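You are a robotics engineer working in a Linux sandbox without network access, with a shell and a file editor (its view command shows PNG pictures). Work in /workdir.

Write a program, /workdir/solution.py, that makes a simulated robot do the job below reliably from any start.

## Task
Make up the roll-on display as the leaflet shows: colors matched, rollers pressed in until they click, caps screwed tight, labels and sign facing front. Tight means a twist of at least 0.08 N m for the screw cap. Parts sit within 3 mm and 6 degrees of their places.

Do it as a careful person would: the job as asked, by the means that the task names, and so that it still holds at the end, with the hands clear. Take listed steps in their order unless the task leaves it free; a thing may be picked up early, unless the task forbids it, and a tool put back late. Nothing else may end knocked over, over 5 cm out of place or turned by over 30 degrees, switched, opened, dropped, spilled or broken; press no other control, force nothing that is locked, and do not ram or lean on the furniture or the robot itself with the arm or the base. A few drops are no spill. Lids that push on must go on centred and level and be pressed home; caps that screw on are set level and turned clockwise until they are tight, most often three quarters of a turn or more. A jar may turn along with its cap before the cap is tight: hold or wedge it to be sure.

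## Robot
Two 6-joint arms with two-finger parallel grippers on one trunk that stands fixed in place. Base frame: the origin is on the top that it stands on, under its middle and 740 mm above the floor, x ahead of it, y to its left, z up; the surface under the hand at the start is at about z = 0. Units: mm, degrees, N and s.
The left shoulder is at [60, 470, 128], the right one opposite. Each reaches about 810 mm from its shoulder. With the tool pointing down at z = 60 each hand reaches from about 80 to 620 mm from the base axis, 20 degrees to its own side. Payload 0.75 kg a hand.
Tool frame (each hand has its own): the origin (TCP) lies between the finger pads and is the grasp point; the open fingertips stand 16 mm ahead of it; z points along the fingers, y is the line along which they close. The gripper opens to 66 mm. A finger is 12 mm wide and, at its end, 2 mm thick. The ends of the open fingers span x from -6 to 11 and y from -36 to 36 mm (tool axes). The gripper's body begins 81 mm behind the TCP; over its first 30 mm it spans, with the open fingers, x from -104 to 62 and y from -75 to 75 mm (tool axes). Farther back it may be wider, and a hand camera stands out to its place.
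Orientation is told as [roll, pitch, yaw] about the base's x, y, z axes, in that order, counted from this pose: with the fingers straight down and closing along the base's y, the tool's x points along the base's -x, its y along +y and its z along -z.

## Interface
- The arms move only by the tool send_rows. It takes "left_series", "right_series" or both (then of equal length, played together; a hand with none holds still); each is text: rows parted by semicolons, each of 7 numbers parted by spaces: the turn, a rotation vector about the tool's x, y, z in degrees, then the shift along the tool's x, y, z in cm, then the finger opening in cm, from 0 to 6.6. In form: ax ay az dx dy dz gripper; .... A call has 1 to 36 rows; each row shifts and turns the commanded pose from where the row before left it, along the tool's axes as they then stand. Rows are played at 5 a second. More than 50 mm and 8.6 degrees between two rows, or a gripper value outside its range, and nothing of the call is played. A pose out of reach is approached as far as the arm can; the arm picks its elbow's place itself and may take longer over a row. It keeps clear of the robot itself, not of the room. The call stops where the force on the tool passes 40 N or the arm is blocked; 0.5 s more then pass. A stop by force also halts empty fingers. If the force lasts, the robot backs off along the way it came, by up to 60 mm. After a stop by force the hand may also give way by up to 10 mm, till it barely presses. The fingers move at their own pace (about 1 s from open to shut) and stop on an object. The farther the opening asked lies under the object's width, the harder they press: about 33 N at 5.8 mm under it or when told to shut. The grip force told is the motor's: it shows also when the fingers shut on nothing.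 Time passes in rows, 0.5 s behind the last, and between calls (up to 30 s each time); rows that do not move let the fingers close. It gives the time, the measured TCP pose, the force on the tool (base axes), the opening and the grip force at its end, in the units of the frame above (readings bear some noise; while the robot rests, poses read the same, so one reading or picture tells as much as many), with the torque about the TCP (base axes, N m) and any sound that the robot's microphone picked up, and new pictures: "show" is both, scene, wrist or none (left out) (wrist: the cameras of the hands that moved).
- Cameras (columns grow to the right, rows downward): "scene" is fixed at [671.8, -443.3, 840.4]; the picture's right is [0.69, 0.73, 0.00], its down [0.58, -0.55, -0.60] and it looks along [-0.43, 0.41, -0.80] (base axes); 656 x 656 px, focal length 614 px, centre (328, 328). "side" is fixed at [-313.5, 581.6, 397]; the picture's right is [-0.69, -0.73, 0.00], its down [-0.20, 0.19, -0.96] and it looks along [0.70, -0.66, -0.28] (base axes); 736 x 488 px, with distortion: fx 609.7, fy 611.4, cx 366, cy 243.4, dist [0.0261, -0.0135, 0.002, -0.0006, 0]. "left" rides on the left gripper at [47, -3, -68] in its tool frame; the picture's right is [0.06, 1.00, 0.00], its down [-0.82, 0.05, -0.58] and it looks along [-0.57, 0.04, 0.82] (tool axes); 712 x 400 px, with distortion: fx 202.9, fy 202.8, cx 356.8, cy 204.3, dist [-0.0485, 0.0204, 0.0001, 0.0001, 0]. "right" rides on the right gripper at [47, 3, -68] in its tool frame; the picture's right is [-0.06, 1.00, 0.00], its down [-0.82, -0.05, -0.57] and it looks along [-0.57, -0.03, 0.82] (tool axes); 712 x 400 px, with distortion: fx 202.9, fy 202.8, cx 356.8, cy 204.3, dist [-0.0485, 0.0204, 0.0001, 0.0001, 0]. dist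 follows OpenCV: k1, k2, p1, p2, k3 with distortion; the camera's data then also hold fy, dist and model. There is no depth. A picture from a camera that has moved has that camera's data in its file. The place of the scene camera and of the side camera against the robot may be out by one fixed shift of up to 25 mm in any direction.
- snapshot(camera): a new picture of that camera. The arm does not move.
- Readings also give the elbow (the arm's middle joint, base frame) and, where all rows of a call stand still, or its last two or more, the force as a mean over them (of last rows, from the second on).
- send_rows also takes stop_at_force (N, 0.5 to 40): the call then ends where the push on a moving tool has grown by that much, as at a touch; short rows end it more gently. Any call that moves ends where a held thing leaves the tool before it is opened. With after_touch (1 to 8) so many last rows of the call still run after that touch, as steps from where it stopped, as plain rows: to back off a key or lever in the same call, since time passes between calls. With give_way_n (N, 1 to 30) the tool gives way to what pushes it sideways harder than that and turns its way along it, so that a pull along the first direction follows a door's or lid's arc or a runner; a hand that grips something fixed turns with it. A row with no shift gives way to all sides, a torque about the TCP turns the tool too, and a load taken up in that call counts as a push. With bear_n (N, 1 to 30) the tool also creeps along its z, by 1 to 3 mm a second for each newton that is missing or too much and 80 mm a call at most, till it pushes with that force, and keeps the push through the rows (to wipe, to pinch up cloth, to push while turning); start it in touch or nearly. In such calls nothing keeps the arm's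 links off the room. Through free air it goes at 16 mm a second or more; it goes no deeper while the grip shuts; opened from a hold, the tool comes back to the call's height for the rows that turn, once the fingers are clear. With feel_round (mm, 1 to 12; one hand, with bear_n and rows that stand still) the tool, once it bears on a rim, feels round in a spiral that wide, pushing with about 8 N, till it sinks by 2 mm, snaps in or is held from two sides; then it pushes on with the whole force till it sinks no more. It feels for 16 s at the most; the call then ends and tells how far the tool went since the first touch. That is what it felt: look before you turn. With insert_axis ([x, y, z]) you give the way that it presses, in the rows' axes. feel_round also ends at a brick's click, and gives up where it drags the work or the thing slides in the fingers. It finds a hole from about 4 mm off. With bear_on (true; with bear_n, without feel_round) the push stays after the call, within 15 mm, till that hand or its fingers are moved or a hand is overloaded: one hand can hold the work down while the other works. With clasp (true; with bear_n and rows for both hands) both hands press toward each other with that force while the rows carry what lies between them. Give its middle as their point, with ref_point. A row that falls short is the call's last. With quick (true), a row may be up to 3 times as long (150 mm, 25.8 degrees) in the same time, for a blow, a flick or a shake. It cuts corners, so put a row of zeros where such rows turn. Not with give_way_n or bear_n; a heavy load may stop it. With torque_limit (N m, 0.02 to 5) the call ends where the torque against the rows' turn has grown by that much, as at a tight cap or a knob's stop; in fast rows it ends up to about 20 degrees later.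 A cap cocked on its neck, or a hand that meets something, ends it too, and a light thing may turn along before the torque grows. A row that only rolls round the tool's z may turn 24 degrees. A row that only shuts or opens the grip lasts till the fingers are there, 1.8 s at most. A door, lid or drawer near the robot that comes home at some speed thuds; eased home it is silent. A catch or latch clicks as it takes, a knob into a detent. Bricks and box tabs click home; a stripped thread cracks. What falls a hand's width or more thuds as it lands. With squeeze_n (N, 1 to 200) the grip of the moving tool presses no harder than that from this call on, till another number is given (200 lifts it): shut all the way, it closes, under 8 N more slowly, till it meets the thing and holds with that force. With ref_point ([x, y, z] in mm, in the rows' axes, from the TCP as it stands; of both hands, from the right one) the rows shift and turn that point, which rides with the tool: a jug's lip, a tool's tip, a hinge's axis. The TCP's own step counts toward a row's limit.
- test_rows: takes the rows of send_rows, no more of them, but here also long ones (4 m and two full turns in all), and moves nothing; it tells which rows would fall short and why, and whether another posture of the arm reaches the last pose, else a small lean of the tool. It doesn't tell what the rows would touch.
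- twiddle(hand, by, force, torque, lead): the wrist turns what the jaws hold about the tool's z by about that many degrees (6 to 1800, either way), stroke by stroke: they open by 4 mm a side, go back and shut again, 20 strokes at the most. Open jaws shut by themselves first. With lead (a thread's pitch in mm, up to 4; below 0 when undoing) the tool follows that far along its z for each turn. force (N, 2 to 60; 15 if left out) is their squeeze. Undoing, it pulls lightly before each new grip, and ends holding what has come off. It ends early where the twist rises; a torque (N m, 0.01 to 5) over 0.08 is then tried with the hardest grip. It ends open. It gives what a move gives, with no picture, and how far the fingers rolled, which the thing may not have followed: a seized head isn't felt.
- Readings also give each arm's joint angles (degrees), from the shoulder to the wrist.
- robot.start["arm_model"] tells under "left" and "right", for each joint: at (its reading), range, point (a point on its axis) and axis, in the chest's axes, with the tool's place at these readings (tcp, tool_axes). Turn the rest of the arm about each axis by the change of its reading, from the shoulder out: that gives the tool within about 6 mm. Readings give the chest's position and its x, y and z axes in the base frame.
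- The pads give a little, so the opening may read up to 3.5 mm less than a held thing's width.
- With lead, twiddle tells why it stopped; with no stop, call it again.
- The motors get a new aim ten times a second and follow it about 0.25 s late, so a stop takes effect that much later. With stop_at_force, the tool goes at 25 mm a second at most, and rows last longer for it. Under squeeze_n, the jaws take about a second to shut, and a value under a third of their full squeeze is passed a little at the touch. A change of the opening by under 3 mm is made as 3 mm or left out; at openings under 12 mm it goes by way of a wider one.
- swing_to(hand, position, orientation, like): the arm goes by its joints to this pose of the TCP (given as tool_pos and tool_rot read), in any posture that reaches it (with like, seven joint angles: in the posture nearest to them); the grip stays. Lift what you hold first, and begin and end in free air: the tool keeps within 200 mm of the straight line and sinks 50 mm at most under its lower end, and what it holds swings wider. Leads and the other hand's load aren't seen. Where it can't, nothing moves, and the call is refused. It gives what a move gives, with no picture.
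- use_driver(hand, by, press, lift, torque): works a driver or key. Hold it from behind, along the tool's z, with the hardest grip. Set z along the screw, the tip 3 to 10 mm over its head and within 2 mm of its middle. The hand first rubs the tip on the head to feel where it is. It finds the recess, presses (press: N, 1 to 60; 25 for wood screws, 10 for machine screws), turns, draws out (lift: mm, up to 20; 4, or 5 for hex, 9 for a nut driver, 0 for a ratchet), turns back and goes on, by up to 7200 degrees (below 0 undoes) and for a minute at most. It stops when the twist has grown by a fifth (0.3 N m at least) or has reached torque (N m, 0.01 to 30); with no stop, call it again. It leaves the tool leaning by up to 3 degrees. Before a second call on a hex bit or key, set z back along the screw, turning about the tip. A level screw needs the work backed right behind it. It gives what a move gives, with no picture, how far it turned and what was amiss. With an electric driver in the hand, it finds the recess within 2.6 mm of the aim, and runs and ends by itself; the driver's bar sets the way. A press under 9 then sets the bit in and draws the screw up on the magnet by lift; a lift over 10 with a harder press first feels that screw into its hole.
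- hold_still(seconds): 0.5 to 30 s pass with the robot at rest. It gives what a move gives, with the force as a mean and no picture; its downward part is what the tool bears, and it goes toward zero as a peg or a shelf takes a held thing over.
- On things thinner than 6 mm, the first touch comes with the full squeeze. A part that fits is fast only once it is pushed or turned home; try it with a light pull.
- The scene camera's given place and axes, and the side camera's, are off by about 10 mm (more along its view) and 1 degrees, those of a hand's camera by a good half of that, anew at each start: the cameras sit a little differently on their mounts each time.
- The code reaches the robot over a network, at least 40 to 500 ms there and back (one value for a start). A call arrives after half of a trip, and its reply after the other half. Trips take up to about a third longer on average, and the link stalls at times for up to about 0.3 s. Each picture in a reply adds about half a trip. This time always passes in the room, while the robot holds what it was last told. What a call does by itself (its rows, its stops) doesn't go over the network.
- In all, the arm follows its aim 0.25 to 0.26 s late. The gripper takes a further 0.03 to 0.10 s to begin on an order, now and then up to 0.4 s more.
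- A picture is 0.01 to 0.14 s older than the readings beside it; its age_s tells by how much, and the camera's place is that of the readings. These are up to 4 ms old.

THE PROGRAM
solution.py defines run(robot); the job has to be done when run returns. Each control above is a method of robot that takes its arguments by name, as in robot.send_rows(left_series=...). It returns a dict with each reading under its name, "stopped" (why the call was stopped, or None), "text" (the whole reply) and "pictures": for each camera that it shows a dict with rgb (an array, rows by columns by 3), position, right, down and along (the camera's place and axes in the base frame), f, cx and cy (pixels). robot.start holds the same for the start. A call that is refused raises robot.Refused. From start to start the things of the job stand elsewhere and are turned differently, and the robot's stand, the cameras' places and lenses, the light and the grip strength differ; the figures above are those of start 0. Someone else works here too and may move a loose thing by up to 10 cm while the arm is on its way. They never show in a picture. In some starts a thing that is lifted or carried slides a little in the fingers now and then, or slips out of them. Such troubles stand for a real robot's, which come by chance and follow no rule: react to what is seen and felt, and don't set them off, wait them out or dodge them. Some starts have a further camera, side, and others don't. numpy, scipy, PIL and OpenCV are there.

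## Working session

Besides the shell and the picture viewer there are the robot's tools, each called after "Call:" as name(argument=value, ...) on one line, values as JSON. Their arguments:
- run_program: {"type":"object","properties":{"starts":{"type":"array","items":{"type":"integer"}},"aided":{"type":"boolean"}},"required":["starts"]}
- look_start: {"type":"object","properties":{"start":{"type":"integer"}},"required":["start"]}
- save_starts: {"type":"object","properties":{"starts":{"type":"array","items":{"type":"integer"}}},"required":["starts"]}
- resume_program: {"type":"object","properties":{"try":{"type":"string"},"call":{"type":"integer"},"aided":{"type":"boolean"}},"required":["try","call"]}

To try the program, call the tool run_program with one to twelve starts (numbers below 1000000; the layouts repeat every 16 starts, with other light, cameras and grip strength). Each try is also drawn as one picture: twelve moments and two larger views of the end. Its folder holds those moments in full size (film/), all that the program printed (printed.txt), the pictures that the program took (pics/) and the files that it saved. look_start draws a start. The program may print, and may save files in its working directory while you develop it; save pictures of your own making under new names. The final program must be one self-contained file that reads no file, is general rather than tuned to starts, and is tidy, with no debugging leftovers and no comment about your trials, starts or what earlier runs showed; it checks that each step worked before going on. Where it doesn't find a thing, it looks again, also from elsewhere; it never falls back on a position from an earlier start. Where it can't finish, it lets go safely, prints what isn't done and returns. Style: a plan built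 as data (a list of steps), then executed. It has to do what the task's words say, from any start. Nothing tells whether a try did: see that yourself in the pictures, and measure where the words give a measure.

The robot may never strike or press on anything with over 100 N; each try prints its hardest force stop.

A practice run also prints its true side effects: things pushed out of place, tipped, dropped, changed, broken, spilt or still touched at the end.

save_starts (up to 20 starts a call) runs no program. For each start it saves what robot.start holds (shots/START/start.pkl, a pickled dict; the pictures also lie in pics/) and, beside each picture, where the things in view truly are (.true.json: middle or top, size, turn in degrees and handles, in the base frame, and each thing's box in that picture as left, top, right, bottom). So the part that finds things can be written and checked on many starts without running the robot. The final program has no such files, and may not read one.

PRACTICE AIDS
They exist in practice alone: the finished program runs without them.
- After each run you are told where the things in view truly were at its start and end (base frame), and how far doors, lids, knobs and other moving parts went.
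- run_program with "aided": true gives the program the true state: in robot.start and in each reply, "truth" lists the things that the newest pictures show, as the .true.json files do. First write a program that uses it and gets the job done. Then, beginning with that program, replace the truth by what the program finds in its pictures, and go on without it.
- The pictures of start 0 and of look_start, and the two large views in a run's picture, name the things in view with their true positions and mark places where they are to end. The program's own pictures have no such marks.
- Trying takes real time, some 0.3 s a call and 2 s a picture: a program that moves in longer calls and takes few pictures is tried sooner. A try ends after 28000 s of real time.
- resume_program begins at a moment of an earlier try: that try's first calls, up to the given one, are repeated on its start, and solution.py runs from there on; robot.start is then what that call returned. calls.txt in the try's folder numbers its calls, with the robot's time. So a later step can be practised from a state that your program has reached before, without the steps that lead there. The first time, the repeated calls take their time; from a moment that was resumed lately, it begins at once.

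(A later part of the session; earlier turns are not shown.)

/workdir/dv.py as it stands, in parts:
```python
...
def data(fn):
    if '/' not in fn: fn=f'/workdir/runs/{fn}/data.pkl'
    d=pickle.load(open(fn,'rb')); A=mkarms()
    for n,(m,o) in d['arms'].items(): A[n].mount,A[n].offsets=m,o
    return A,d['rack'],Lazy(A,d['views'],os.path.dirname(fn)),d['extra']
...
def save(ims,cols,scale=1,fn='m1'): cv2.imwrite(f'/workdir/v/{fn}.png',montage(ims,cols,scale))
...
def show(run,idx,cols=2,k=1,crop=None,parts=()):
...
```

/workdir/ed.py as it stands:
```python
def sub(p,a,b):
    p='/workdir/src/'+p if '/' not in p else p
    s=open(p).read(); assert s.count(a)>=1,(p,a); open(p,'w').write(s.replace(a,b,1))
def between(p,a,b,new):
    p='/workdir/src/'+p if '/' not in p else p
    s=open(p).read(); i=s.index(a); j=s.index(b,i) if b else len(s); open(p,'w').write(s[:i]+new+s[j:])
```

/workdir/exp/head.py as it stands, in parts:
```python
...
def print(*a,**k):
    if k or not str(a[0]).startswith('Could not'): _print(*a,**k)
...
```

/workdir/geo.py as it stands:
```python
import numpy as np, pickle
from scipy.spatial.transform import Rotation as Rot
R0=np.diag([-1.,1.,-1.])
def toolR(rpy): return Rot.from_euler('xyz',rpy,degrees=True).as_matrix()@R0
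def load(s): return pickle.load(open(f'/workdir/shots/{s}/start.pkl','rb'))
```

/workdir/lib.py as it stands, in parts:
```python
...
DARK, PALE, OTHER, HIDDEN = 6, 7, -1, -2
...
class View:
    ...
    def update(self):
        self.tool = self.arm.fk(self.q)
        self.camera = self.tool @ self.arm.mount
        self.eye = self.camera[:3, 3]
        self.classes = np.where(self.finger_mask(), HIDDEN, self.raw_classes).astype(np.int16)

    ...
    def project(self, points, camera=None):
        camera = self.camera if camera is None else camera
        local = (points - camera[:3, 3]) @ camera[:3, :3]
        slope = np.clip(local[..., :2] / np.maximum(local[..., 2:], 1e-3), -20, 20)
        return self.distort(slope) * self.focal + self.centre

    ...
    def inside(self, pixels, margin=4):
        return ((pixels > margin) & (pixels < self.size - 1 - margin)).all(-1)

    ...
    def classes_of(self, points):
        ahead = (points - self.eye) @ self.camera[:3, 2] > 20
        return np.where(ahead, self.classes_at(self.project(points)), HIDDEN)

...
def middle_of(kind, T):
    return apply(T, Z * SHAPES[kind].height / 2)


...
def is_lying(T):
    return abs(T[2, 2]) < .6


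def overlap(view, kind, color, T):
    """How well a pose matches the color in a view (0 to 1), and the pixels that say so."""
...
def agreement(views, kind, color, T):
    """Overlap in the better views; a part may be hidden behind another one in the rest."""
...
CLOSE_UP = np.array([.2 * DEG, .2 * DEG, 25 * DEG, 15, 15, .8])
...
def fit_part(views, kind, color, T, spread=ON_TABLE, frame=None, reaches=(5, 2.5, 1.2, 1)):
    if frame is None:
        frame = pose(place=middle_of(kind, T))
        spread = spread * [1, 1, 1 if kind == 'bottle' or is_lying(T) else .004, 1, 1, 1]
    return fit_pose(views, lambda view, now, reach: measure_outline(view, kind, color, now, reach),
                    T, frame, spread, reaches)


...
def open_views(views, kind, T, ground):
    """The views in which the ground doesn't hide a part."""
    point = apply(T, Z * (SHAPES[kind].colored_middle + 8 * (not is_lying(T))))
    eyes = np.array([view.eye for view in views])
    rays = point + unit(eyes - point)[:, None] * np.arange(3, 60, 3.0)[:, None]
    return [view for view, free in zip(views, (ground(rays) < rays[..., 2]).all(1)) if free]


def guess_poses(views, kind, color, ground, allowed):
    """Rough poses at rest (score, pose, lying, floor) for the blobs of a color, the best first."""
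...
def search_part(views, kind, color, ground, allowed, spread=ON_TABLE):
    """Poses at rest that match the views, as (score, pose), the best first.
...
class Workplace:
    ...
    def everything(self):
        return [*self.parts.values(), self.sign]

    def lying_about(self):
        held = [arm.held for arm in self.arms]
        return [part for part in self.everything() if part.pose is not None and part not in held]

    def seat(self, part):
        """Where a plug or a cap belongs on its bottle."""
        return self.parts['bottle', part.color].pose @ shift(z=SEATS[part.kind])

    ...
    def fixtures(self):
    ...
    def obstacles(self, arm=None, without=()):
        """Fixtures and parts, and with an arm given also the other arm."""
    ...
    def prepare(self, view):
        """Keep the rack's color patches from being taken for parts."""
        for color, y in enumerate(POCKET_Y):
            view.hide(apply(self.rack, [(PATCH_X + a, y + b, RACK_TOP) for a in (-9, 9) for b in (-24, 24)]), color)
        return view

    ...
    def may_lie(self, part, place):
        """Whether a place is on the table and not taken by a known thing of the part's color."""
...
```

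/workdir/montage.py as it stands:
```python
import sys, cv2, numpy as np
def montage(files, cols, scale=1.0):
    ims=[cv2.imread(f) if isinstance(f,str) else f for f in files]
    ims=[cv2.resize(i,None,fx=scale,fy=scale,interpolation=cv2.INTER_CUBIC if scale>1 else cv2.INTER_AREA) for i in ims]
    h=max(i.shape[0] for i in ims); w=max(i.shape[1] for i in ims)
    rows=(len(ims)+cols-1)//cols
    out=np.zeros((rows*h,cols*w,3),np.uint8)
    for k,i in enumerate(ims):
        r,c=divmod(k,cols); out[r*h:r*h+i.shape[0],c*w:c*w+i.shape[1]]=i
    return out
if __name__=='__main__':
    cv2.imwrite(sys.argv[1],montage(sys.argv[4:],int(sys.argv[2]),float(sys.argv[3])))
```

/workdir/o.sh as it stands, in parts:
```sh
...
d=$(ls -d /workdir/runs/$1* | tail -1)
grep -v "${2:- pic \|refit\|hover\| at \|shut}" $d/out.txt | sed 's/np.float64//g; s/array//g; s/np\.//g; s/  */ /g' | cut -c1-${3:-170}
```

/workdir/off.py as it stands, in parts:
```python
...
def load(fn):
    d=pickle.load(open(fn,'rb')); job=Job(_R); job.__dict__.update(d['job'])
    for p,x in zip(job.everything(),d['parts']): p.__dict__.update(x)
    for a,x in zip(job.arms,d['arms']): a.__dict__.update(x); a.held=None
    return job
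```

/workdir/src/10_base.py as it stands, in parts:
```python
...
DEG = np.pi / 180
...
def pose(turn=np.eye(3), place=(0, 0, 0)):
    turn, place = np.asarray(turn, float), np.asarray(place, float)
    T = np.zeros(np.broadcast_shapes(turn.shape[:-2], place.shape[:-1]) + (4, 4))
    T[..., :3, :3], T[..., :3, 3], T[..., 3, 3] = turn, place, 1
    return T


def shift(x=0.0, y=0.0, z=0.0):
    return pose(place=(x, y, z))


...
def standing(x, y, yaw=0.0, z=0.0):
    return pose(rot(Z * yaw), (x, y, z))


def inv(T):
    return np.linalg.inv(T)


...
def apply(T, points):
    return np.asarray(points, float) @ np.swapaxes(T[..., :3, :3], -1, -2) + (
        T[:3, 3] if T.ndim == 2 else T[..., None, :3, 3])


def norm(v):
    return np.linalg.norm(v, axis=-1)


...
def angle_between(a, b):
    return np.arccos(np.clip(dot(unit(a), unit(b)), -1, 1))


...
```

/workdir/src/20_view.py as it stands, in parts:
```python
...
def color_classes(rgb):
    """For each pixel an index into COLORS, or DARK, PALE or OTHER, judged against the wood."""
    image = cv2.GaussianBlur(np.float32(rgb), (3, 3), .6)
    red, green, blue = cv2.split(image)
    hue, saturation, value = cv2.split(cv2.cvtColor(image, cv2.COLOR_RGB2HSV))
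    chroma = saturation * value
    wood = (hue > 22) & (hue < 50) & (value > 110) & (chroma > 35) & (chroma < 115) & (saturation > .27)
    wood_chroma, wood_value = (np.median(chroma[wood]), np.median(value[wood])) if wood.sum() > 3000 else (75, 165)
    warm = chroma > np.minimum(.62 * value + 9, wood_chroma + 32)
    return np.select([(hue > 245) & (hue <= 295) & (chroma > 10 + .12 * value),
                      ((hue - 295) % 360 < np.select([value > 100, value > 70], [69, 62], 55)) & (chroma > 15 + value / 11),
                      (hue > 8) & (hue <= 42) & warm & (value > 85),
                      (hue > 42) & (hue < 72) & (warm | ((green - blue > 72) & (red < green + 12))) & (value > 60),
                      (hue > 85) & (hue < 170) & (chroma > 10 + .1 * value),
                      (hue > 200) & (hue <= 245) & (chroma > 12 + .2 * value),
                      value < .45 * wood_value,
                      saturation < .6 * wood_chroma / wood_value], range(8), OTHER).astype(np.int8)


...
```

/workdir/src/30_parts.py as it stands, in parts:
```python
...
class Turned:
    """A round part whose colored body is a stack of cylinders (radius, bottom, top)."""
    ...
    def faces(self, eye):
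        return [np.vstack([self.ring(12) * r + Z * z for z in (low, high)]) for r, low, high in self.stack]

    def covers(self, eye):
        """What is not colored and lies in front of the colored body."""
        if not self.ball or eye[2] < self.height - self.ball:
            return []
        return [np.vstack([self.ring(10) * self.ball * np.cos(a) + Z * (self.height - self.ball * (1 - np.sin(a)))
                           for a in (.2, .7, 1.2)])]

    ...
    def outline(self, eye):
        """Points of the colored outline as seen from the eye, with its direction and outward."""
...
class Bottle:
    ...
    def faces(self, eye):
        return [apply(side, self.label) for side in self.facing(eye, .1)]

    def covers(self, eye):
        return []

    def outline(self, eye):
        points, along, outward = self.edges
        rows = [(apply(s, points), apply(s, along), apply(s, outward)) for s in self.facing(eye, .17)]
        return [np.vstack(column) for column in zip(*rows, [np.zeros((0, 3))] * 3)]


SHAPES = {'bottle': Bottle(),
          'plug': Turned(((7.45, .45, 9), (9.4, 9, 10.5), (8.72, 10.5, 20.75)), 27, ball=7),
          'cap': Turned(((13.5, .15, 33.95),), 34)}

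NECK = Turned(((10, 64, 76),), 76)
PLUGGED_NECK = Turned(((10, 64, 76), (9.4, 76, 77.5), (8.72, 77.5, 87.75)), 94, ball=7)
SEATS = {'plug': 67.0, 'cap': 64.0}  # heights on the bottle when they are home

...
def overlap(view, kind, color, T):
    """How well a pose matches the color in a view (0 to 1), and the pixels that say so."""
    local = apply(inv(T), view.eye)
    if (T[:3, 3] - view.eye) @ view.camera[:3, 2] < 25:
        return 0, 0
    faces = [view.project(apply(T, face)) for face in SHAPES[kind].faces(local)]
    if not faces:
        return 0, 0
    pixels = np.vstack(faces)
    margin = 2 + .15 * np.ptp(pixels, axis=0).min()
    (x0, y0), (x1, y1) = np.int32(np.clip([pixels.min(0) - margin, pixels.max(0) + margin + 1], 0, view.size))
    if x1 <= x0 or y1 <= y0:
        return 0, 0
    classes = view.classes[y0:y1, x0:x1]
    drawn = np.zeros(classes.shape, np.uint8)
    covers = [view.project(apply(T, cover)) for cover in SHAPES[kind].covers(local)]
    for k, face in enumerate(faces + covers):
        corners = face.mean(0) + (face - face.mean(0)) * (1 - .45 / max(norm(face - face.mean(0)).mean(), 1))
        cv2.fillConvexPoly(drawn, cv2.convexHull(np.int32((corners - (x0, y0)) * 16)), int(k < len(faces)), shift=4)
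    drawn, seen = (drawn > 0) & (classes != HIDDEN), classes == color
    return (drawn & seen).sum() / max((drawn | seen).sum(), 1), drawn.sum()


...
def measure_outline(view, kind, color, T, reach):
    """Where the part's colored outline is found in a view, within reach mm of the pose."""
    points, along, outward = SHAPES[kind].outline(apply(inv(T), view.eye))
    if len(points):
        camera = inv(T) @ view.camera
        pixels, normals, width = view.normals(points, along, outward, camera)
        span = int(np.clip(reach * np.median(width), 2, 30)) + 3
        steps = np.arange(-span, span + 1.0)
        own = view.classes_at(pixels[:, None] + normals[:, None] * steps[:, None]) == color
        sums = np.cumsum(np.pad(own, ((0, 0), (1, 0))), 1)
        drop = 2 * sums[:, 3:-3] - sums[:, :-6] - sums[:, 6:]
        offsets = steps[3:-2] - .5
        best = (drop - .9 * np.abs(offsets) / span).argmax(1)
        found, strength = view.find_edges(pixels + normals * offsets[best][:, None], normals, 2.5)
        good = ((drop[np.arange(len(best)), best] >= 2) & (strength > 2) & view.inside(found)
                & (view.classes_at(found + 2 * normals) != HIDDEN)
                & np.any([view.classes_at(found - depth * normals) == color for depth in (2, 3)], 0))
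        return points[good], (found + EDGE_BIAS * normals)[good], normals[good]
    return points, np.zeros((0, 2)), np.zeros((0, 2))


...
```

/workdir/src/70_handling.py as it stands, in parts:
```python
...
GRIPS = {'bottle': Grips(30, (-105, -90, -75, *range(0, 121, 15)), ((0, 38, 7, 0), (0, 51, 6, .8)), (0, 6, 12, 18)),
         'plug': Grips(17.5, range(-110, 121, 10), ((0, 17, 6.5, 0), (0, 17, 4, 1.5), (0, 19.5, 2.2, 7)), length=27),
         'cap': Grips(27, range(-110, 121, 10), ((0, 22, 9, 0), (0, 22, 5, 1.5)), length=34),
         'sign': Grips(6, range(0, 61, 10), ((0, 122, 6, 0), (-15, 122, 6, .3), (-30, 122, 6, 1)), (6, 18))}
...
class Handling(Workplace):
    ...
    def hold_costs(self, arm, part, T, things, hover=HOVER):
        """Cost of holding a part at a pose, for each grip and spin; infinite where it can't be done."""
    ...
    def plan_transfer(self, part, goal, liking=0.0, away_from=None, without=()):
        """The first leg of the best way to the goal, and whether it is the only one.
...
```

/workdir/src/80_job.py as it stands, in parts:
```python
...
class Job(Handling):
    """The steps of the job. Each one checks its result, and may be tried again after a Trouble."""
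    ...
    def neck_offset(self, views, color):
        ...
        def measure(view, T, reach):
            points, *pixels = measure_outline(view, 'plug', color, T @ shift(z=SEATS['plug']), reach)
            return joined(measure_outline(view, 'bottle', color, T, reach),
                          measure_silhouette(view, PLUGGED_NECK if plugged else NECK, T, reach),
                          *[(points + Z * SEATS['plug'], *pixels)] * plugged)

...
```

View /workdir/v/m1.png

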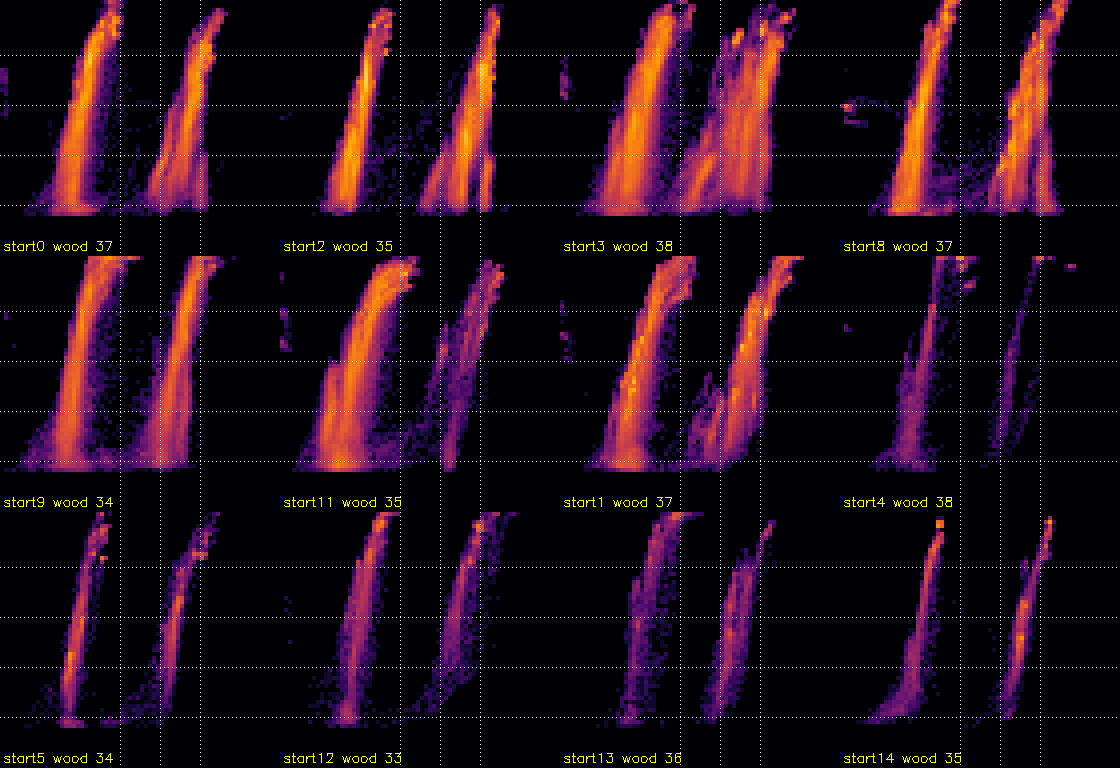

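```bash
cd /workdir && cat > p1.py <<'EOF'
from ed import *
sub('20_view.py','''    return np.select([(hue > 245)''','''    golden = 24 + value / 17 + np.maximum(value - 200, 0) / 10  # the hue that parts orange from lemon
    yellow = np.where(hue > 42, warm | ((green - blue > 72) & (red < green + 12)), chroma > .72 * value + 9)
    return np.select([(hue > 245)''')
sub('20_view.py','(hue > 8) & (hue <= 42) & warm & (value > 85)','(hue > 8) & (hue <= golden) & warm & (value > np.where(saturation > .86, 68, 85))')
sub('20_view.py','(hue > 42) & (hue < 72) & (warm | ((green - blue > 72) & (red < green + 12))) & (value > 60)','(hue > golden) & (hue < 72) & yellow & (value > 60)')
sub('30_parts.py','''

NECK = Turned''','''OUTLINES = dict(SHAPES, head=Turned(SHAPES['plug'].stack[1:], 27, ball=7))  # what shows of a plug in a neck
NECK = Turned''')
sub('30_parts.py','for face in SHAPES[kind].faces(local)','for face in OUTLINES[kind].faces(local)')
sub('30_parts.py','for cover in SHAPES[kind].covers(local)','for cover in OUTLINES[kind].covers(local)')
sub('30_parts.py','points, along, outward = SHAPES[kind].outline(','points, along, outward = OUTLINES[kind].outline(')
sub('80_job.py',"measure_outline(view, 'plug', color, T @ shift(z=SEATS['plug']), reach)","measure_outline(view, 'head', color, T @ shift(z=SEATS['plug']), reach)")
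EOF
python3 p1.py; python3 build.py exp/head.py; cat c5.py; timeout 500 python3 c5.py 2>&1 | tail -30 | cut -c1-200
```

```text
from dv import *
from dv import _R
import lib,time,sys
lib.note=lambda *a:None
E={}
for run in DATA:
    A,rack,V,_=data(f'runs/{run}/data.pkl'); s=int(run.split('start')[1]); tr=truth(s); t0=time.time(); out=[]
    job=Job(_R); job.arms=list(A.values()); job.rack=rack
    job.find_fixtures(V); job.calibrated=True
    job.find_parts(V,list(job.parts.values()))
    for (kind,c),p in job.parts.items():
        if p.pose is None: out.append(f'{kind}{c} NONE'); continue
        t=min((t for t in tr if kind in t['name'] and(kind!='bottle' or COLORS[c] in t['name'])),key=lambda t:norm(p.middle-t['centre'])); e=p.middle-t['centre']
        n=np.mean([len(measure_outline(v,kind,c,p.pose,1)[0])/max(1,len(SHAPES[kind].outline(apply(inv(p.pose),v.eye))[0])) for v in p.views[:3]])
        if norm(e)>12 or is_lying(p.pose)!=(t['tilt']>45): out.append(f'{kind}{c} ?? {p.middle.round()} {e.round()}')
        else: E.setdefault((kind,c),[]).append([norm(e[:2]),n,agreement(p.views,kind,c,p.pose)])
    print(run,round(time.time()-t0,1),out)
for kind in SHAPES: print(kind,' | '.join(str(np.mean(E.get((kind,c),[[0]]),0)) for c in range(6)))
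```

```bash
cd /workdir && F='s/np.float64//g; s/array//g; s/np\.//g; s/  */ /g'; echo == 0;  grep -B6 -m1 'TROUBLE press in the juniper' runs/031_start0/out.txt | sed "$F" | cut -c1-170; grep 'find juniper plug' runs/031_start0/out.txt | head -2| sed "$F"; echo == 8; grep -B22 -m1 'TROUBLE press in the rose' runs/031_start8/out.txt | grep -v 'missed?.*False'| sed "$F" | cut -c1-170;  grep -B5 -m1 'rose plug cannot' runs/031_start8/out.txt | sed "$F" | cut -c1-170; echo == 9;  grep -m3 'find rose plug' runs/031_start9/out.txt;  grep -B5 -m1 'orange plug cannot' runs/031_start9/out.txt | sed "$F" | cut -c1-170
```

```text
== 0
 refit mint plug 29 0.49
gap mint plug [ 0.2 0.1 0. -0. -0. 7.2] bottle [ 0. -0.2 -0.2 2. -0.3 -1.1] elev 31
TROUBLE press in the mint roller | the mint plug did not click home
 pic 187 call 857
locate juniper plug [((0.86), ([424.1, 95.7, 9. ]), True_), ((0.86), ([424.2, 95.9, 8.9]), True_)]
end 1.48
TROUBLE press in the juniper roller | the juniper plug cannot be taken where it lies
find juniper plug 0.6 (([426.4, 91.4, 8.8]), True_)
== 8
 pic 215 call 846
 refit lavender plug 38 0.61
 hover [-0. 0. 0.] [ 0.4 -1.2 -0.3]
 pic 216 call 848
 refit lavender plug 41 0.62
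 hover [-0.1 -0. 0. ] [-0.4 0.3 -0.3]
 at [ 0.1 -0.1 0.1] [ 0.6 -0.9 -0.7] 105.36295093125416
 ! 854 send_rows {'heard': 'snap'} None
press 0 24 -1.8 [-2.9 5.6 26.2] snap
 pic 217 call 861
 refit lavender bottle 23 0.77
 refit lavender plug 16 0.62
gap lavender plug [ 0.8 -0.2 0. -0. -0.2 0.1] bottle [ 0.1 -0.3 -0.1 2.5 0.4 -1.3] elev 31
===== press in the lavender roller call 861 wall 893
 pic 218 call 864
missed? orange bottle True
locate rose plug [((0.89), ([ 155.2, -187.8, 9. ]), True_), ((0.88), ([ 155.2, -187.7, 8.9]), True_)]
end 3.72
plan rose plug right direct 4.09 grip 20 tilts [-4, 90] [348.1 57.6 75. ]
 pic 219 call 867
missed? rose plug True
 refit rose plug 0 0.0
TROUBLE press in the rose roller | the rose plug has left its place
gap juniper plug [-0.2 -0.1 0. -0. 0. 7. ] bottle [-0.2 -0.2 0. 2.7 -0.1 -1.2] elev 31
TROUBLE press in the juniper roller | the juniper plug did not click home
 pic 267 call 1180
locate rose plug [((0.84), ([ 194.7, -113.5, 8.9]), True_), ((0.84), ([ 194.6, -113.5, 8.9]), True_)]
end 1.31
TROUBLE press in the rose roller | the rose plug cannot be taken where it lies
== 9
find rose plug 0.45 None
find rose plug 0.5 None
find rose plug 0.5 None
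find rose plug 0.5 None
TROUBLE press in the rose roller | the rose plug is not to be found
 pic 235 call 1066
locate orange plug [((0.72), ([480.1, 7.9, 8.7]), True_), ((0.7), ([480.6, 7. , 8.6]), True_)]
end -3.71
TROUBLE press in the orange roller | the orange plug cannot be taken where it lies
```

```bash
cd /workdir && sed -i 's/A,rack,V,_=data(f.runs\/{run}\/data.pkl.);/A,rack,V,_=data(run); V=list(V);/' c5.py && (timeout 400 python3 -u c5.py > c5.out 2>&1 &) ; cat >> dv.py <<'EOF'
def state(run,n=None):
    fs=sorted(glob.glob(f'/workdir/runs/{run}/state_*.pkl'),key=lambda f:int(f.split('_')[-1][:-4]))
    d=pickle.load(open(fs[n] if n is not None and n<len(fs) else fs[-1] if n is None else f'/workdir/runs/{run}/state_{n}.pkl','rb')); job=Job(_R); job.__dict__.update(d['job'])
    for p,x in zip(job.everything(),d['parts']): p.__dict__.update(x)
    for a,x in zip(job.arms,d['arms']): a.__dict__.update(x); a.held=None
    return job
EOF
cat > t3.py <<'EOF'
from dv import *
import time
for run,c in (('031_start0',5),('031_start8',1),('031_start9',2)):
    job=state(run); job.sign.pose=None; p=job.parts['plug',c]; G=GRIPS['plug']
    print(run,'rack frame',apply(inv(job.rack),p.middle),'axis',p.pose[:3,2],'leaflet',apply(inv(job.rack),job.leaflet[:3,3]),[ (o.name,(o.middle-p.middle).round()) for o in job.lying_about() if o is not p and norm(o.middle-p.middle)<90])
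    for name,things in (('fix',job.fixtures()),('all',job.obstacles(without=[p]))):
        for arm in job.arms:
            cs=job.hold_costs(arm,p,p.pose,things).min(1)
            print(' ',name,arm.name,[(int(G.tilts[g]),float(G.depths[g]),round(float(cs[g]),1)) for g in np.flatnonzero(np.isfinite(cs))][:14])
    try: t=time.time(); job.plan_transfer(p,job.seat(p))
    except NoWay as e: print(e,time.time()-t)
EOF
timeout 300 python3 t3.py
```

```text
031_start0 rack frame [ 72.57 123.99   8.88] axis [-0.59  0.81 -0.07] leaflet [162.  28.   0.] [('lavender bottle', array([-73.,  21.,  37.])), ('rose bottle', array([-72., -37.,  37.]))]
  fix left []
  fix right []
  all left []
  all right []
no grip on the juniper plug was found 0.11629056930541992
031_start8 rack frame [-153.49  -84.52    8.87] axis [-0.09 -0.99 -0.07] leaflet [168.   0.   0.] []
  fix left []
  fix right []
  all left []
  all right []
no grip on the rose plug was found 0.10039520263671875
031_start9 rack frame [76.53 99.64  8.51] axis [-0.33  0.94 -0.07] leaflet [164. -40.   0.] [('rose bottle', array([-77., -12.,  37.]))]
  fix left []
  fix right []
  all left []
  all right []
no grip on the orange plug was found 0.09697294235229492
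```

```bash
cd /workdir && cat c5.out | cut -c1-200; cat > t1.py <<'EOF'
from dv import *
A,rack,V,extra=data('031_start9'); T=standing(397,64,0,8); out=[]
for i in range(0,52):
    v=V[i]; c=v.project(apply(T,[Z*20]))[0]
    if v.inside(c,20) and v.classes_of(apply(T,[Z*20]))[0]!=HIDDEN: out.append((norm(v.eye-T[:3,3])*(1+angle_between(v.eye-T[:3,3],Z)),i))
ims=[]
for _,i in sorted(out)[:8]:
    v=V[i]; c=v.project(apply(T,[Z*20]))[0].astype(int); x0,y0=max(c[0]-25,0),max(c[1]-25,0)
    im=np.ascontiguousarray(v.rgb[...,::-1]); m=im.copy(); m[v.classes==1]=(0,255,0)
    F=fit_part([v],'head',1,T,CLOSE_UP,pose(place=T[:3,3]))[0]
    print(i,round(norm(v.eye-T[:3,3])),round(angle_between(v.eye-T[:3,3],Z)/DEG),np.round(overlap(v,'plug',1,F),2),np.round(overlap(v,'head',1,F),2),F[:3,3])
    for a in (im,m): ims.append(cv2.resize(a[y0:y0+50,x0:x0+50],None,fx=3,fy=3,interpolation=cv2.INTER_NEAREST))
save(ims,8)
EOF
timeout 200 python3 t1.py
```

```text
011_start9 20.9 ['plug1 NONE', 'plug5 ?? [ 189. -274.    9.] [   6. -115.    0.]', 'cap4 ?? [ 280. -352.   16.] [-29. -55.   2.]', 'cap5 ?? [ 356. -475.   17.] [-58. -77.   3.]']
012_start1 21.9 ['plug5 ?? [ 119. -195.    9.] [-309.   74.   -0.]', 'cap4 ?? [ 375. -271.   17.] [146.  12.   3.]', 'cap5 ?? [ 322. -308.   17.] [ 93. -25.   3.]']
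012_start3 19.9 ['plug5 ?? [ 285. -264.    9.] [ -46. -126.    0.]', 'cap4 ?? [ 377. -344.   13.] [ 50. -41.  -4.]', 'cap5 ?? [ 318. -434.   18.] [-68.  74.   1.]']
20 231 14 [  0.51 179.  ] [  0.51 179.  ] [400.08  55.91   7.95]
21 247 16 [  0.53 145.  ] [  0.53 143.  ] [398.72  56.45   8.06]
26 250 16 [  0.18 184.  ] [  0.18 184.  ] [393.57  57.65   8.03]
27 262 13 [  0.55 141.  ] [  0.55 141.  ] [398.7   55.75   7.99]
23 244 32 [  0.33 270.  ] [  0.34 233.  ] [395.84  57.48   8.01]
34 296 16 [  0.57 183.  ] [  0.56 180.  ] [399.21  57.27   7.88]
5 307 16 [  0.55 165.  ] [  0.53 161.  ] [399.52  55.3    8.01]
47 307 16 [  0.15 172.  ] [  0.15 171.  ] [391.57  68.81   7.96]
```

View /workdir/v/m1.png

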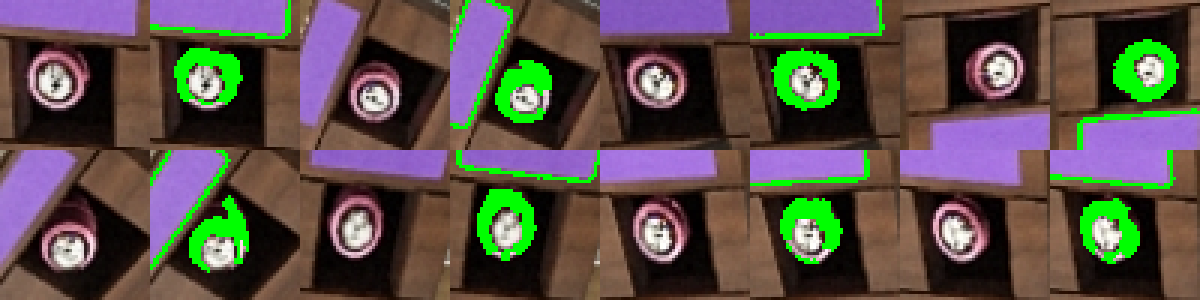

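```bash
cd /workdir && sleep 60; cat c5.out | tail -8 | cut -c1-250; cat > t1.py <<'EOF'
from dv import *
job=state('031_start9',0)
A,rack,V,extra=data('031_start9'); V=[job.prepare(v) for v in V[0:36]]; p=job.parts['plug',1]
g=guess_poses(V,'plug',1,job.ground,lambda x:job.may_lie(p,x))
for s,T,l,f in g[:10]: print(round(s,2),middle_of('plug',T),l,f)
for s,T in search_part(V,'plug',1,job.ground,lambda x:job.may_lie(p,x))[:6]: print(round(s,2),middle_of('plug',T),is_lying(T))
T=standing(399.3,56,0,8); sh=open_views(V,'plug',T,job.ground); print(len(sh),agreement(sh,'plug',1,T),[tuple(np.round(overlap(v,'plug',1,T),2).tolist()) for v in sh])
print(apply(inv(job.rack),T[:3,3]))
EOF
timeout 200 python3 t1.py
```

```text
011_start9 20.9 ['plug1 NONE', 'plug5 ?? [ 189. -274.    9.] [   6. -115.    0.]', 'cap4 ?? [ 280. -352.   16.] [-29. -55.   2.]', 'cap5 ?? [ 356. -475.   17.] [-58. -77.   3.]']
012_start1 21.9 ['plug5 ?? [ 119. -195.    9.] [-309.   74.   -0.]', 'cap4 ?? [ 375. -271.   17.] [146.  12.   3.]', 'cap5 ?? [ 322. -308.   17.] [ 93. -25.   3.]']
012_start3 19.9 ['plug5 ?? [ 285. -264.    9.] [ -46. -126.    0.]', 'cap4 ?? [ 377. -344.   13.] [ 50. -41.  -4.]', 'cap5 ?? [ 318. -434.   18.] [-68.  74.   1.]']
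012_start4 19.1 ['plug5 ?? [ 408. -159.   11.] [160. -37.   2.]', 'cap0 NONE', 'cap4 ?? [ 179. -277.   15.] [22. 65.  1.]', 'cap5 ?? [ 315. -453.   17.] [11. 49.  0.]']
012_start5 17.4 ['plug5 ?? [ 289. -268.   10.] [-37. -75.   1.]', 'cap4 ?? [ 302. -352.   16.] [70. 35. -1.]', 'cap5 ?? [ 343. -292.   13.] [138. -25.  -4.]']
012_start12 18.8 ['plug5 ?? [337. 149.  10.] [-41. -13.   1.]', 'cap4 ?? [ 354. -257.   14.] [86. 62. -3.]', 'cap5 ?? [ 206. -348.   13.] [-62. -29.  -4.]']
012_start13 16.9 ['plug5 ?? [336. 116.  10.] [63.  7.  1.]', 'cap4 ?? [ 267. -298.   17.] [72. 34.  3.]', 'cap5 ?? [ 306. -387.   19.] [79. 37.  2.]']
0.45 [398.38  57.33  21.5 ] False 8.0
0.41 [398.84  54.68  17.12] True 8.0
0.36 [400.25  55.9   17.12] True 8.0
0.34 [395.96  60.65  17.12] True 8.0
0.34 [553.8  137.95   9.12] True 0.0
0.31 [559.95 131.14   9.12] True 0.0
0.3 [548.81 160.6    9.12] True 0.0
0.29 [561.7  154.89   9.12] True 0.0
0.26 [560.54 154.94  13.5 ] False 0.0
0.25 [378.24  60.7   39.12] True 30.0
0.45 [398.63  56.38  21.37] False
0.42 [399.45  54.23  18.23] True
0.42 [399.46  53.95  18.7 ] True
0.41 [400.66  54.65  17.61] True
0.41 [400.15  52.98  21.03] True
0.39 [400.65  52.75  21.49] True
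36 0.4537093307673352 [(0.3, 611.0), (0.0, 0.0), (0.35, 43.0), (0.39, 48.0), (0.63, 73.0), (0.54, 167.0), (0, 0), (0.0, 0.0), (0.0, 0.0), (0.41, 56.0), (0.0, 0.0), (0.44, 328.0), (0.42, 398.0), (0.34, 124.0), (0.41, 248.0), (0.23, 127.0), (0.37, 149.0), (0.0, 0.0), (0.44, 853.0), (0.36, 333.0), (0.48, 181.0), (0.55, 149.0), (0.57, 176.0), (0.47, 263.0), (0.62, 231.0), (0.45, 137.0), (0.48, 177.0), (0.58, 145.0), (0.14, 427.0), (0, 0), (0.45, 125.0), (0.0, 0.0), (0.43, 54.0), (0.52, 70.0), (0.58, 185.0), (0, 0)]
[ -3.18 141.52   8.  ]
```

```bash
cd /workdir && tail -4 c5.out | cut -c1-250; F='s/np.float64//g; s/array//g; s/np\.//g; s/  */ /g'; echo == 8; grep -B95 -m1 'mint plug does not go' runs/031_start8/out.txt | grep -v 'missed?.*False\|held\|refit\|sink [0-57]'| sed "$F" | cut -c1-120 | head -44;  echo == 3; grep -B24 -m1 'TROUBLE stand the sign' runs/031_start3/out.txt | grep -v 'missed?.*False\|pic\|rack'| sed "$F" | cut -c1-150; grep -h '^sign off\|^watch sign' runs/031*/out.txt | sed "$F" | cut -c1-150
```

```text
012_start14 17.1 ['plug5 ?? [ 212. -388.    9.] [  47. -251.    0.]', 'cap4 ?? [ 301. -356.   16.] [-81.  35.   2.]', 'cap5 ?? [ 347. -468.   17.] [-35. -77.   3.]']
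bottle [4.5  0.69 0.86] | [4.09 0.68 0.81] | [4.34 0.59 0.82] | [5.2  0.56 0.8 ] | [4.77 0.67 0.85] | [3.92 0.56 0.81]
plug [5.94 0.42 0.75] | [4.03 0.58 0.81] | [4.76 0.56 0.84] | [4.5  0.55 0.85] | [4.63 0.39 0.79] | [0.]
cap [5.79 0.52 0.83] | [5.51 0.66 0.86] | [4.99 0.67 0.87] | [5.6  0.64 0.88] | [0.] | [0.]
== 8
 pic 239 call 989
 hover end 1.6
 hover [-0. 0. 1.2] [ 0.7 0.3 -0.4]
 pic 240 call 994
 hover [-0. 0. 1.6] [-0.2 0.3 0.3]
 at [-0.1 -0. -0.1] [0.2 0.5 0. ] 19.057893461620054
 shut 17.7 33.1
 pic 241 call 1003
 in hand [-0. 0.2 -0. ] [ 0.5 -0.1 0.2] 17.7
 pic 242 call 1005
 in hand [-0. 0.5 -0.1] [0.1 0. 0.1] 17.7
 touch 3.0 [-0.1 0.8 5.1] [0.5 1.1 0.6]
 touch 0.5 [ 1.3 -2.7 -1.5] [ 0.1 -2.6 1.1]
 touch -2.0 [ 0.3 0.4 -1. ] [-0.3 -4.1 0. ]
 touch -4.5 [ 0. 1.9 -1.7] [ 0.6 3.1 11.6]
 pic 243 call 1018
locate mint plug [((0.82), ([141.2, 62.1, 8.9]), True_), ((0.8), ([141.1, 61.9, 8.9]), True_)]
end 0.62
 pic 244 call 1020
end 2.13
plan mint plug left direct 3.38 grip 18 tilts [-24, 70] [ 348.1 -116.4 75. ]
 pic 245 call 1027
 hover end 2.5
 hover [-0. -0. 3.1] [-0.3 -0.1 -0.7]
 pic 246 call 1029
 hover [ 0. 0.1 -0.4] [-0.9 0.1 0.8]
 at [-0.3 0.4 0. ] [-1.4 1.2 -0.6] 15.83621976435785
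 shut 17.7 33.5
 pic 247 call 1037
 in hand [-0. 0.5 0.1] [ 0.3 -0.1 0.2] 17.7
 pic 248 call 1039
 in hand [ 0. 0. -0.] [-0.2 0.1 0.1] 17.7
 pic 249 call 1042
 SLID 0.62
 in hand [0. 0. 0.] [-0. 0. 0.] 17.7
 neck 30 [-0.1 -0.7 -0.8]
 sink 9.0 [-0.1 -2.6 19.5] [-2.2 0.3 10.2]
 MISSED the hole mint plug
 pic 250 call 1050
 SLID 0.56
 in hand [ 0. -22. -0.] [-16.4 0.1 3.4] 17.7
 sink 9.0 [ 1.2 -5.3 19.2] [ 1. -1.9 9.8]
 MISSED the hole mint plug
 pic 251 call 1057
== 3
 in hand [-0. -0. 0.] [-0. 0. 0.] 5.0
watch sign [176, 163, 164, 106, 99, 166, 170, 171, 106, 103, 164, 165, 122, 111, 103] [-0.7 0.3 -0.8 -2.7 0.7 -3.9] 0.65
 sink 22.0 [ 1. 1.8 21.8] [6.4 6.2 1.2]
 sink 18.8 [ 0.4 1. 18.6] [6.2 6.5 0.4]
 sink 15.7 [-0.1 1.6 15. ] [5.9 5.8 1.4]
 sink 12.5 [ 0.4 1.8 13. ] [ 1.6 -0.3 1.7]
 touch 13.0 [-0.1 0.2 12.7] [5.7 7.1 0.7]
 touch 10.5 [ 0. 0.1 11. ] [5.2 5.9 0.6]
 touch 8.0 [0.4 0.2 6. ] [ 2.5 1.6 -0.2]
 touch 5.5 [-0.1 0. 4.7] [3.7 2.5 1.3]
 touch 3.0 [-0.1 0. 0.4] [4.7 4.5 0.9]
 touch 0.5 [-0. 0. 0.3] [ 0. 1.1 -1.2]
 touch -2.0 [ 0.4 1.4 -0.4] [4.5 5. 6.8]
 touch -4.5 [ 1.1 1.7 -0.4] [ 3.7 3.2 15.1]
watch sign [168, 131, 148, 77, 127] [ 0.3 -0.9 -0.4 3.4 -3.7 -1.2] 1.0
sign off [1.7 4.1 1.2]
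TROUBLE stand the sign in its slot | the sign does not stand upright in its slot
watch sign [185, 187, 189, 159, 113, 160, 163, 175, 146, 116, 130, 146, 99, 93, 107] [-0.3 -0.1 0. 1.4 -1.1 1.9] 0.7
watch sign [165, 149, 133, 59, 113] [-0.1 0.2 -0.3 0. -1.9 -1.1] 1.0
sign off [0.3 1.7 1.1]
watch sign [198, 202, 157, 170, 115, 165, 165, 116, 115, 107, 158, 154, 85, 131, 83] [-0.1 -0.6 -0.4 0.2 -0.9 2. ] 0.65
watch sign [149, 117, 134, 94, 117] [-0.2 -0.7 0.2 0.9 0.4 0.5] 1.0
sign off [0.4 0.7 0.5]
watch sign [167, 166, 169, 173, 99, 173, 172, 152, 173, 115, 132, 136, 138, 152, 75] [ 0. -0.8 0.5 0.6 -2.7 1.2] 0.7
watch sign [167, 140, 154, 55, 99] [ 0.1 -0.4 0.4 1.9 0.2 -0.7] 1.0
sign off [1.3 0.1 0.7]
watch sign [198, 171, 194, 106, 143, 159, 99, 165, 113, 97, 129, 122, 119, 85, 94] [ 0.3 -0.4 0.8 3. 0.2 4.3] 0.65
watch sign [176, 163, 164, 106, 99, 166, 170, 171, 106, 103, 164, 165, 122, 111, 103] [-0.7 0.3 -0.8 -2.7 0.7 -3.9] 0.65
watch sign [168, 131, 148, 77, 127] [ 0.3 -0.9 -0.4 3.4 -3.7 -1.2] 1.0
sign off [1.7 4.1 1.2]
watch sign [185, 193, 195, 115, 113, 137, 144, 142, 105, 102, 121, 135, 115, 91, 100] [ 0.3 -0.4 0.1 1.8 -0.6 4. ] 0.7
watch sign [158, 164, 157, 114, 107, 159, 162, 165, 105, 114, 129, 127, 125, 98, 101] [-0.7 0.8 0.2 -1.5 0.4 -1.6] 0.7
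watch sign [150, 115, 142, 82, 123] [-0.6 -1.3 0.4 3.2 -1.4 1.4] 1.0
sign off [0.8 0.5 1.3]
watch sign [164, 163, 154, 155, 101, 158, 165, 158, 165, 104, 110, 158, 167, 122, 76] [ 0.2 -0.8 -0.2 0.2 0.3 -0.2] 0.7
watch sign [142, 132, 131, 55, 74] [ 0.1 -0.2 0.5 0.4 -0.4 -0.4] 1.0
sign off [0.1 0.6 0.4]
watch sign [198, 196, 191, 178, 117, 167, 160, 131, 125, 108, 130, 128, 110, 103, 102] [-0.1 -0. -0.2 -1. -0.9 2.2] 0.65
watch sign [164, 149, 147, 97, 109] [-0.1 0.4 -0.3 -0.2 0.8 -0.7] 1.0
sign off [0.5 0.9 0.7]
```

```bash
cd /workdir && timeout 100 python3 -c "
from dv import *
show('031_start8',[247,248,249,250,251,252],3,2.2,(270,450,90,260))"; F='s/np.float64//g; s/array//g; s/np\.//g; s/  */ /g';  grep -B95 -m1 'mint plug does not go' runs/031_start8/out.txt | grep  'held\|SLID\|in hand\|pic\|sink'| sed "$F" | cut -c1-120 | tail -32
```

```text
 sink 6.3 [0.5 0.7 7. ] [-3.5 4. 4.5]
 sink 3.6 [0.6 0.1 7. ] [ 2.9 -4.9 1.8]
 sink 0.9 [-0.5 0. 6.4] [-2.1 2.3 6.9]
 pic 252 call 1066
 held [(0.73), (0.6)] 14
 in hand [-0. 0.7 0. ] [-1.8 0.2 -1.3] 17.7
 sink 9.0 [ 2.8 -0.9 12. ] [-2.9 4.7 6.3]
 sink 6.3 [ 3.6 -1.5 11.9] [0.6 0.4 8.1]
 pic 253 call 1073
 held [(0.77), (0.6)] 13
 in hand [ 0. 0.9 -0. ] [ 0.3 0. -0. ] 17.7
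 sink 9.0 [-0.4 0.5 9. ] [-1.6 3.3 4.7]
 sink 6.3 [-0.3 -0.3 8.6] [0. 1.3 5.4]
 sink 3.6 [-0.3 -0.9 8.6] [ 2.8 -0.2 6.7]
 sink 0.9 [-0.3 -1.6 8.5] [ 0.2 -0.6 6.5]
 pic 254 call 1083
 held [(0.78), (0.63)] 13
 in hand [ 0. 0.2 -0. ] [ 1.2 -0.1 0.6] 17.7
 sink 9.0 [ 0.1 -3.1 6.8] [-2.7 2.5 4.2]
 sink 6.3 [-0.2 -3.2 6.7] [-1.1 2.7 2.2]
 sink 3.6 [ 0.6 -4.6 6.8] [-0.3 -1.1 5.9]
 sink 0.9 [ 0.8 -5.6 6.8] [-0.5 0.5 7.2]
 pic 255 call 1092
 held [(0.7), (0.6)] 20
 SLID 0.72
 in hand [-0. 0.6 0. ] [-1.4 0.2 -1. ] 17.7
 sink 9.0 [ 0.4 2.9 12.1] [ 0.9 -0.9 5.8]
 sink 6.3 [ 0.2 1.7 11.1] [ 2.2 -2.5 9.1]
 sink 3.6 [0.1 2.5 9.5] [-1.9 -0.7 10.8]
 pic 256 call 1103
 held [(0.73), (0.62)] 14
 in hand [ 0. 0.4 -0.1] [ 0.5 -0.1 0.2] 17.7
```

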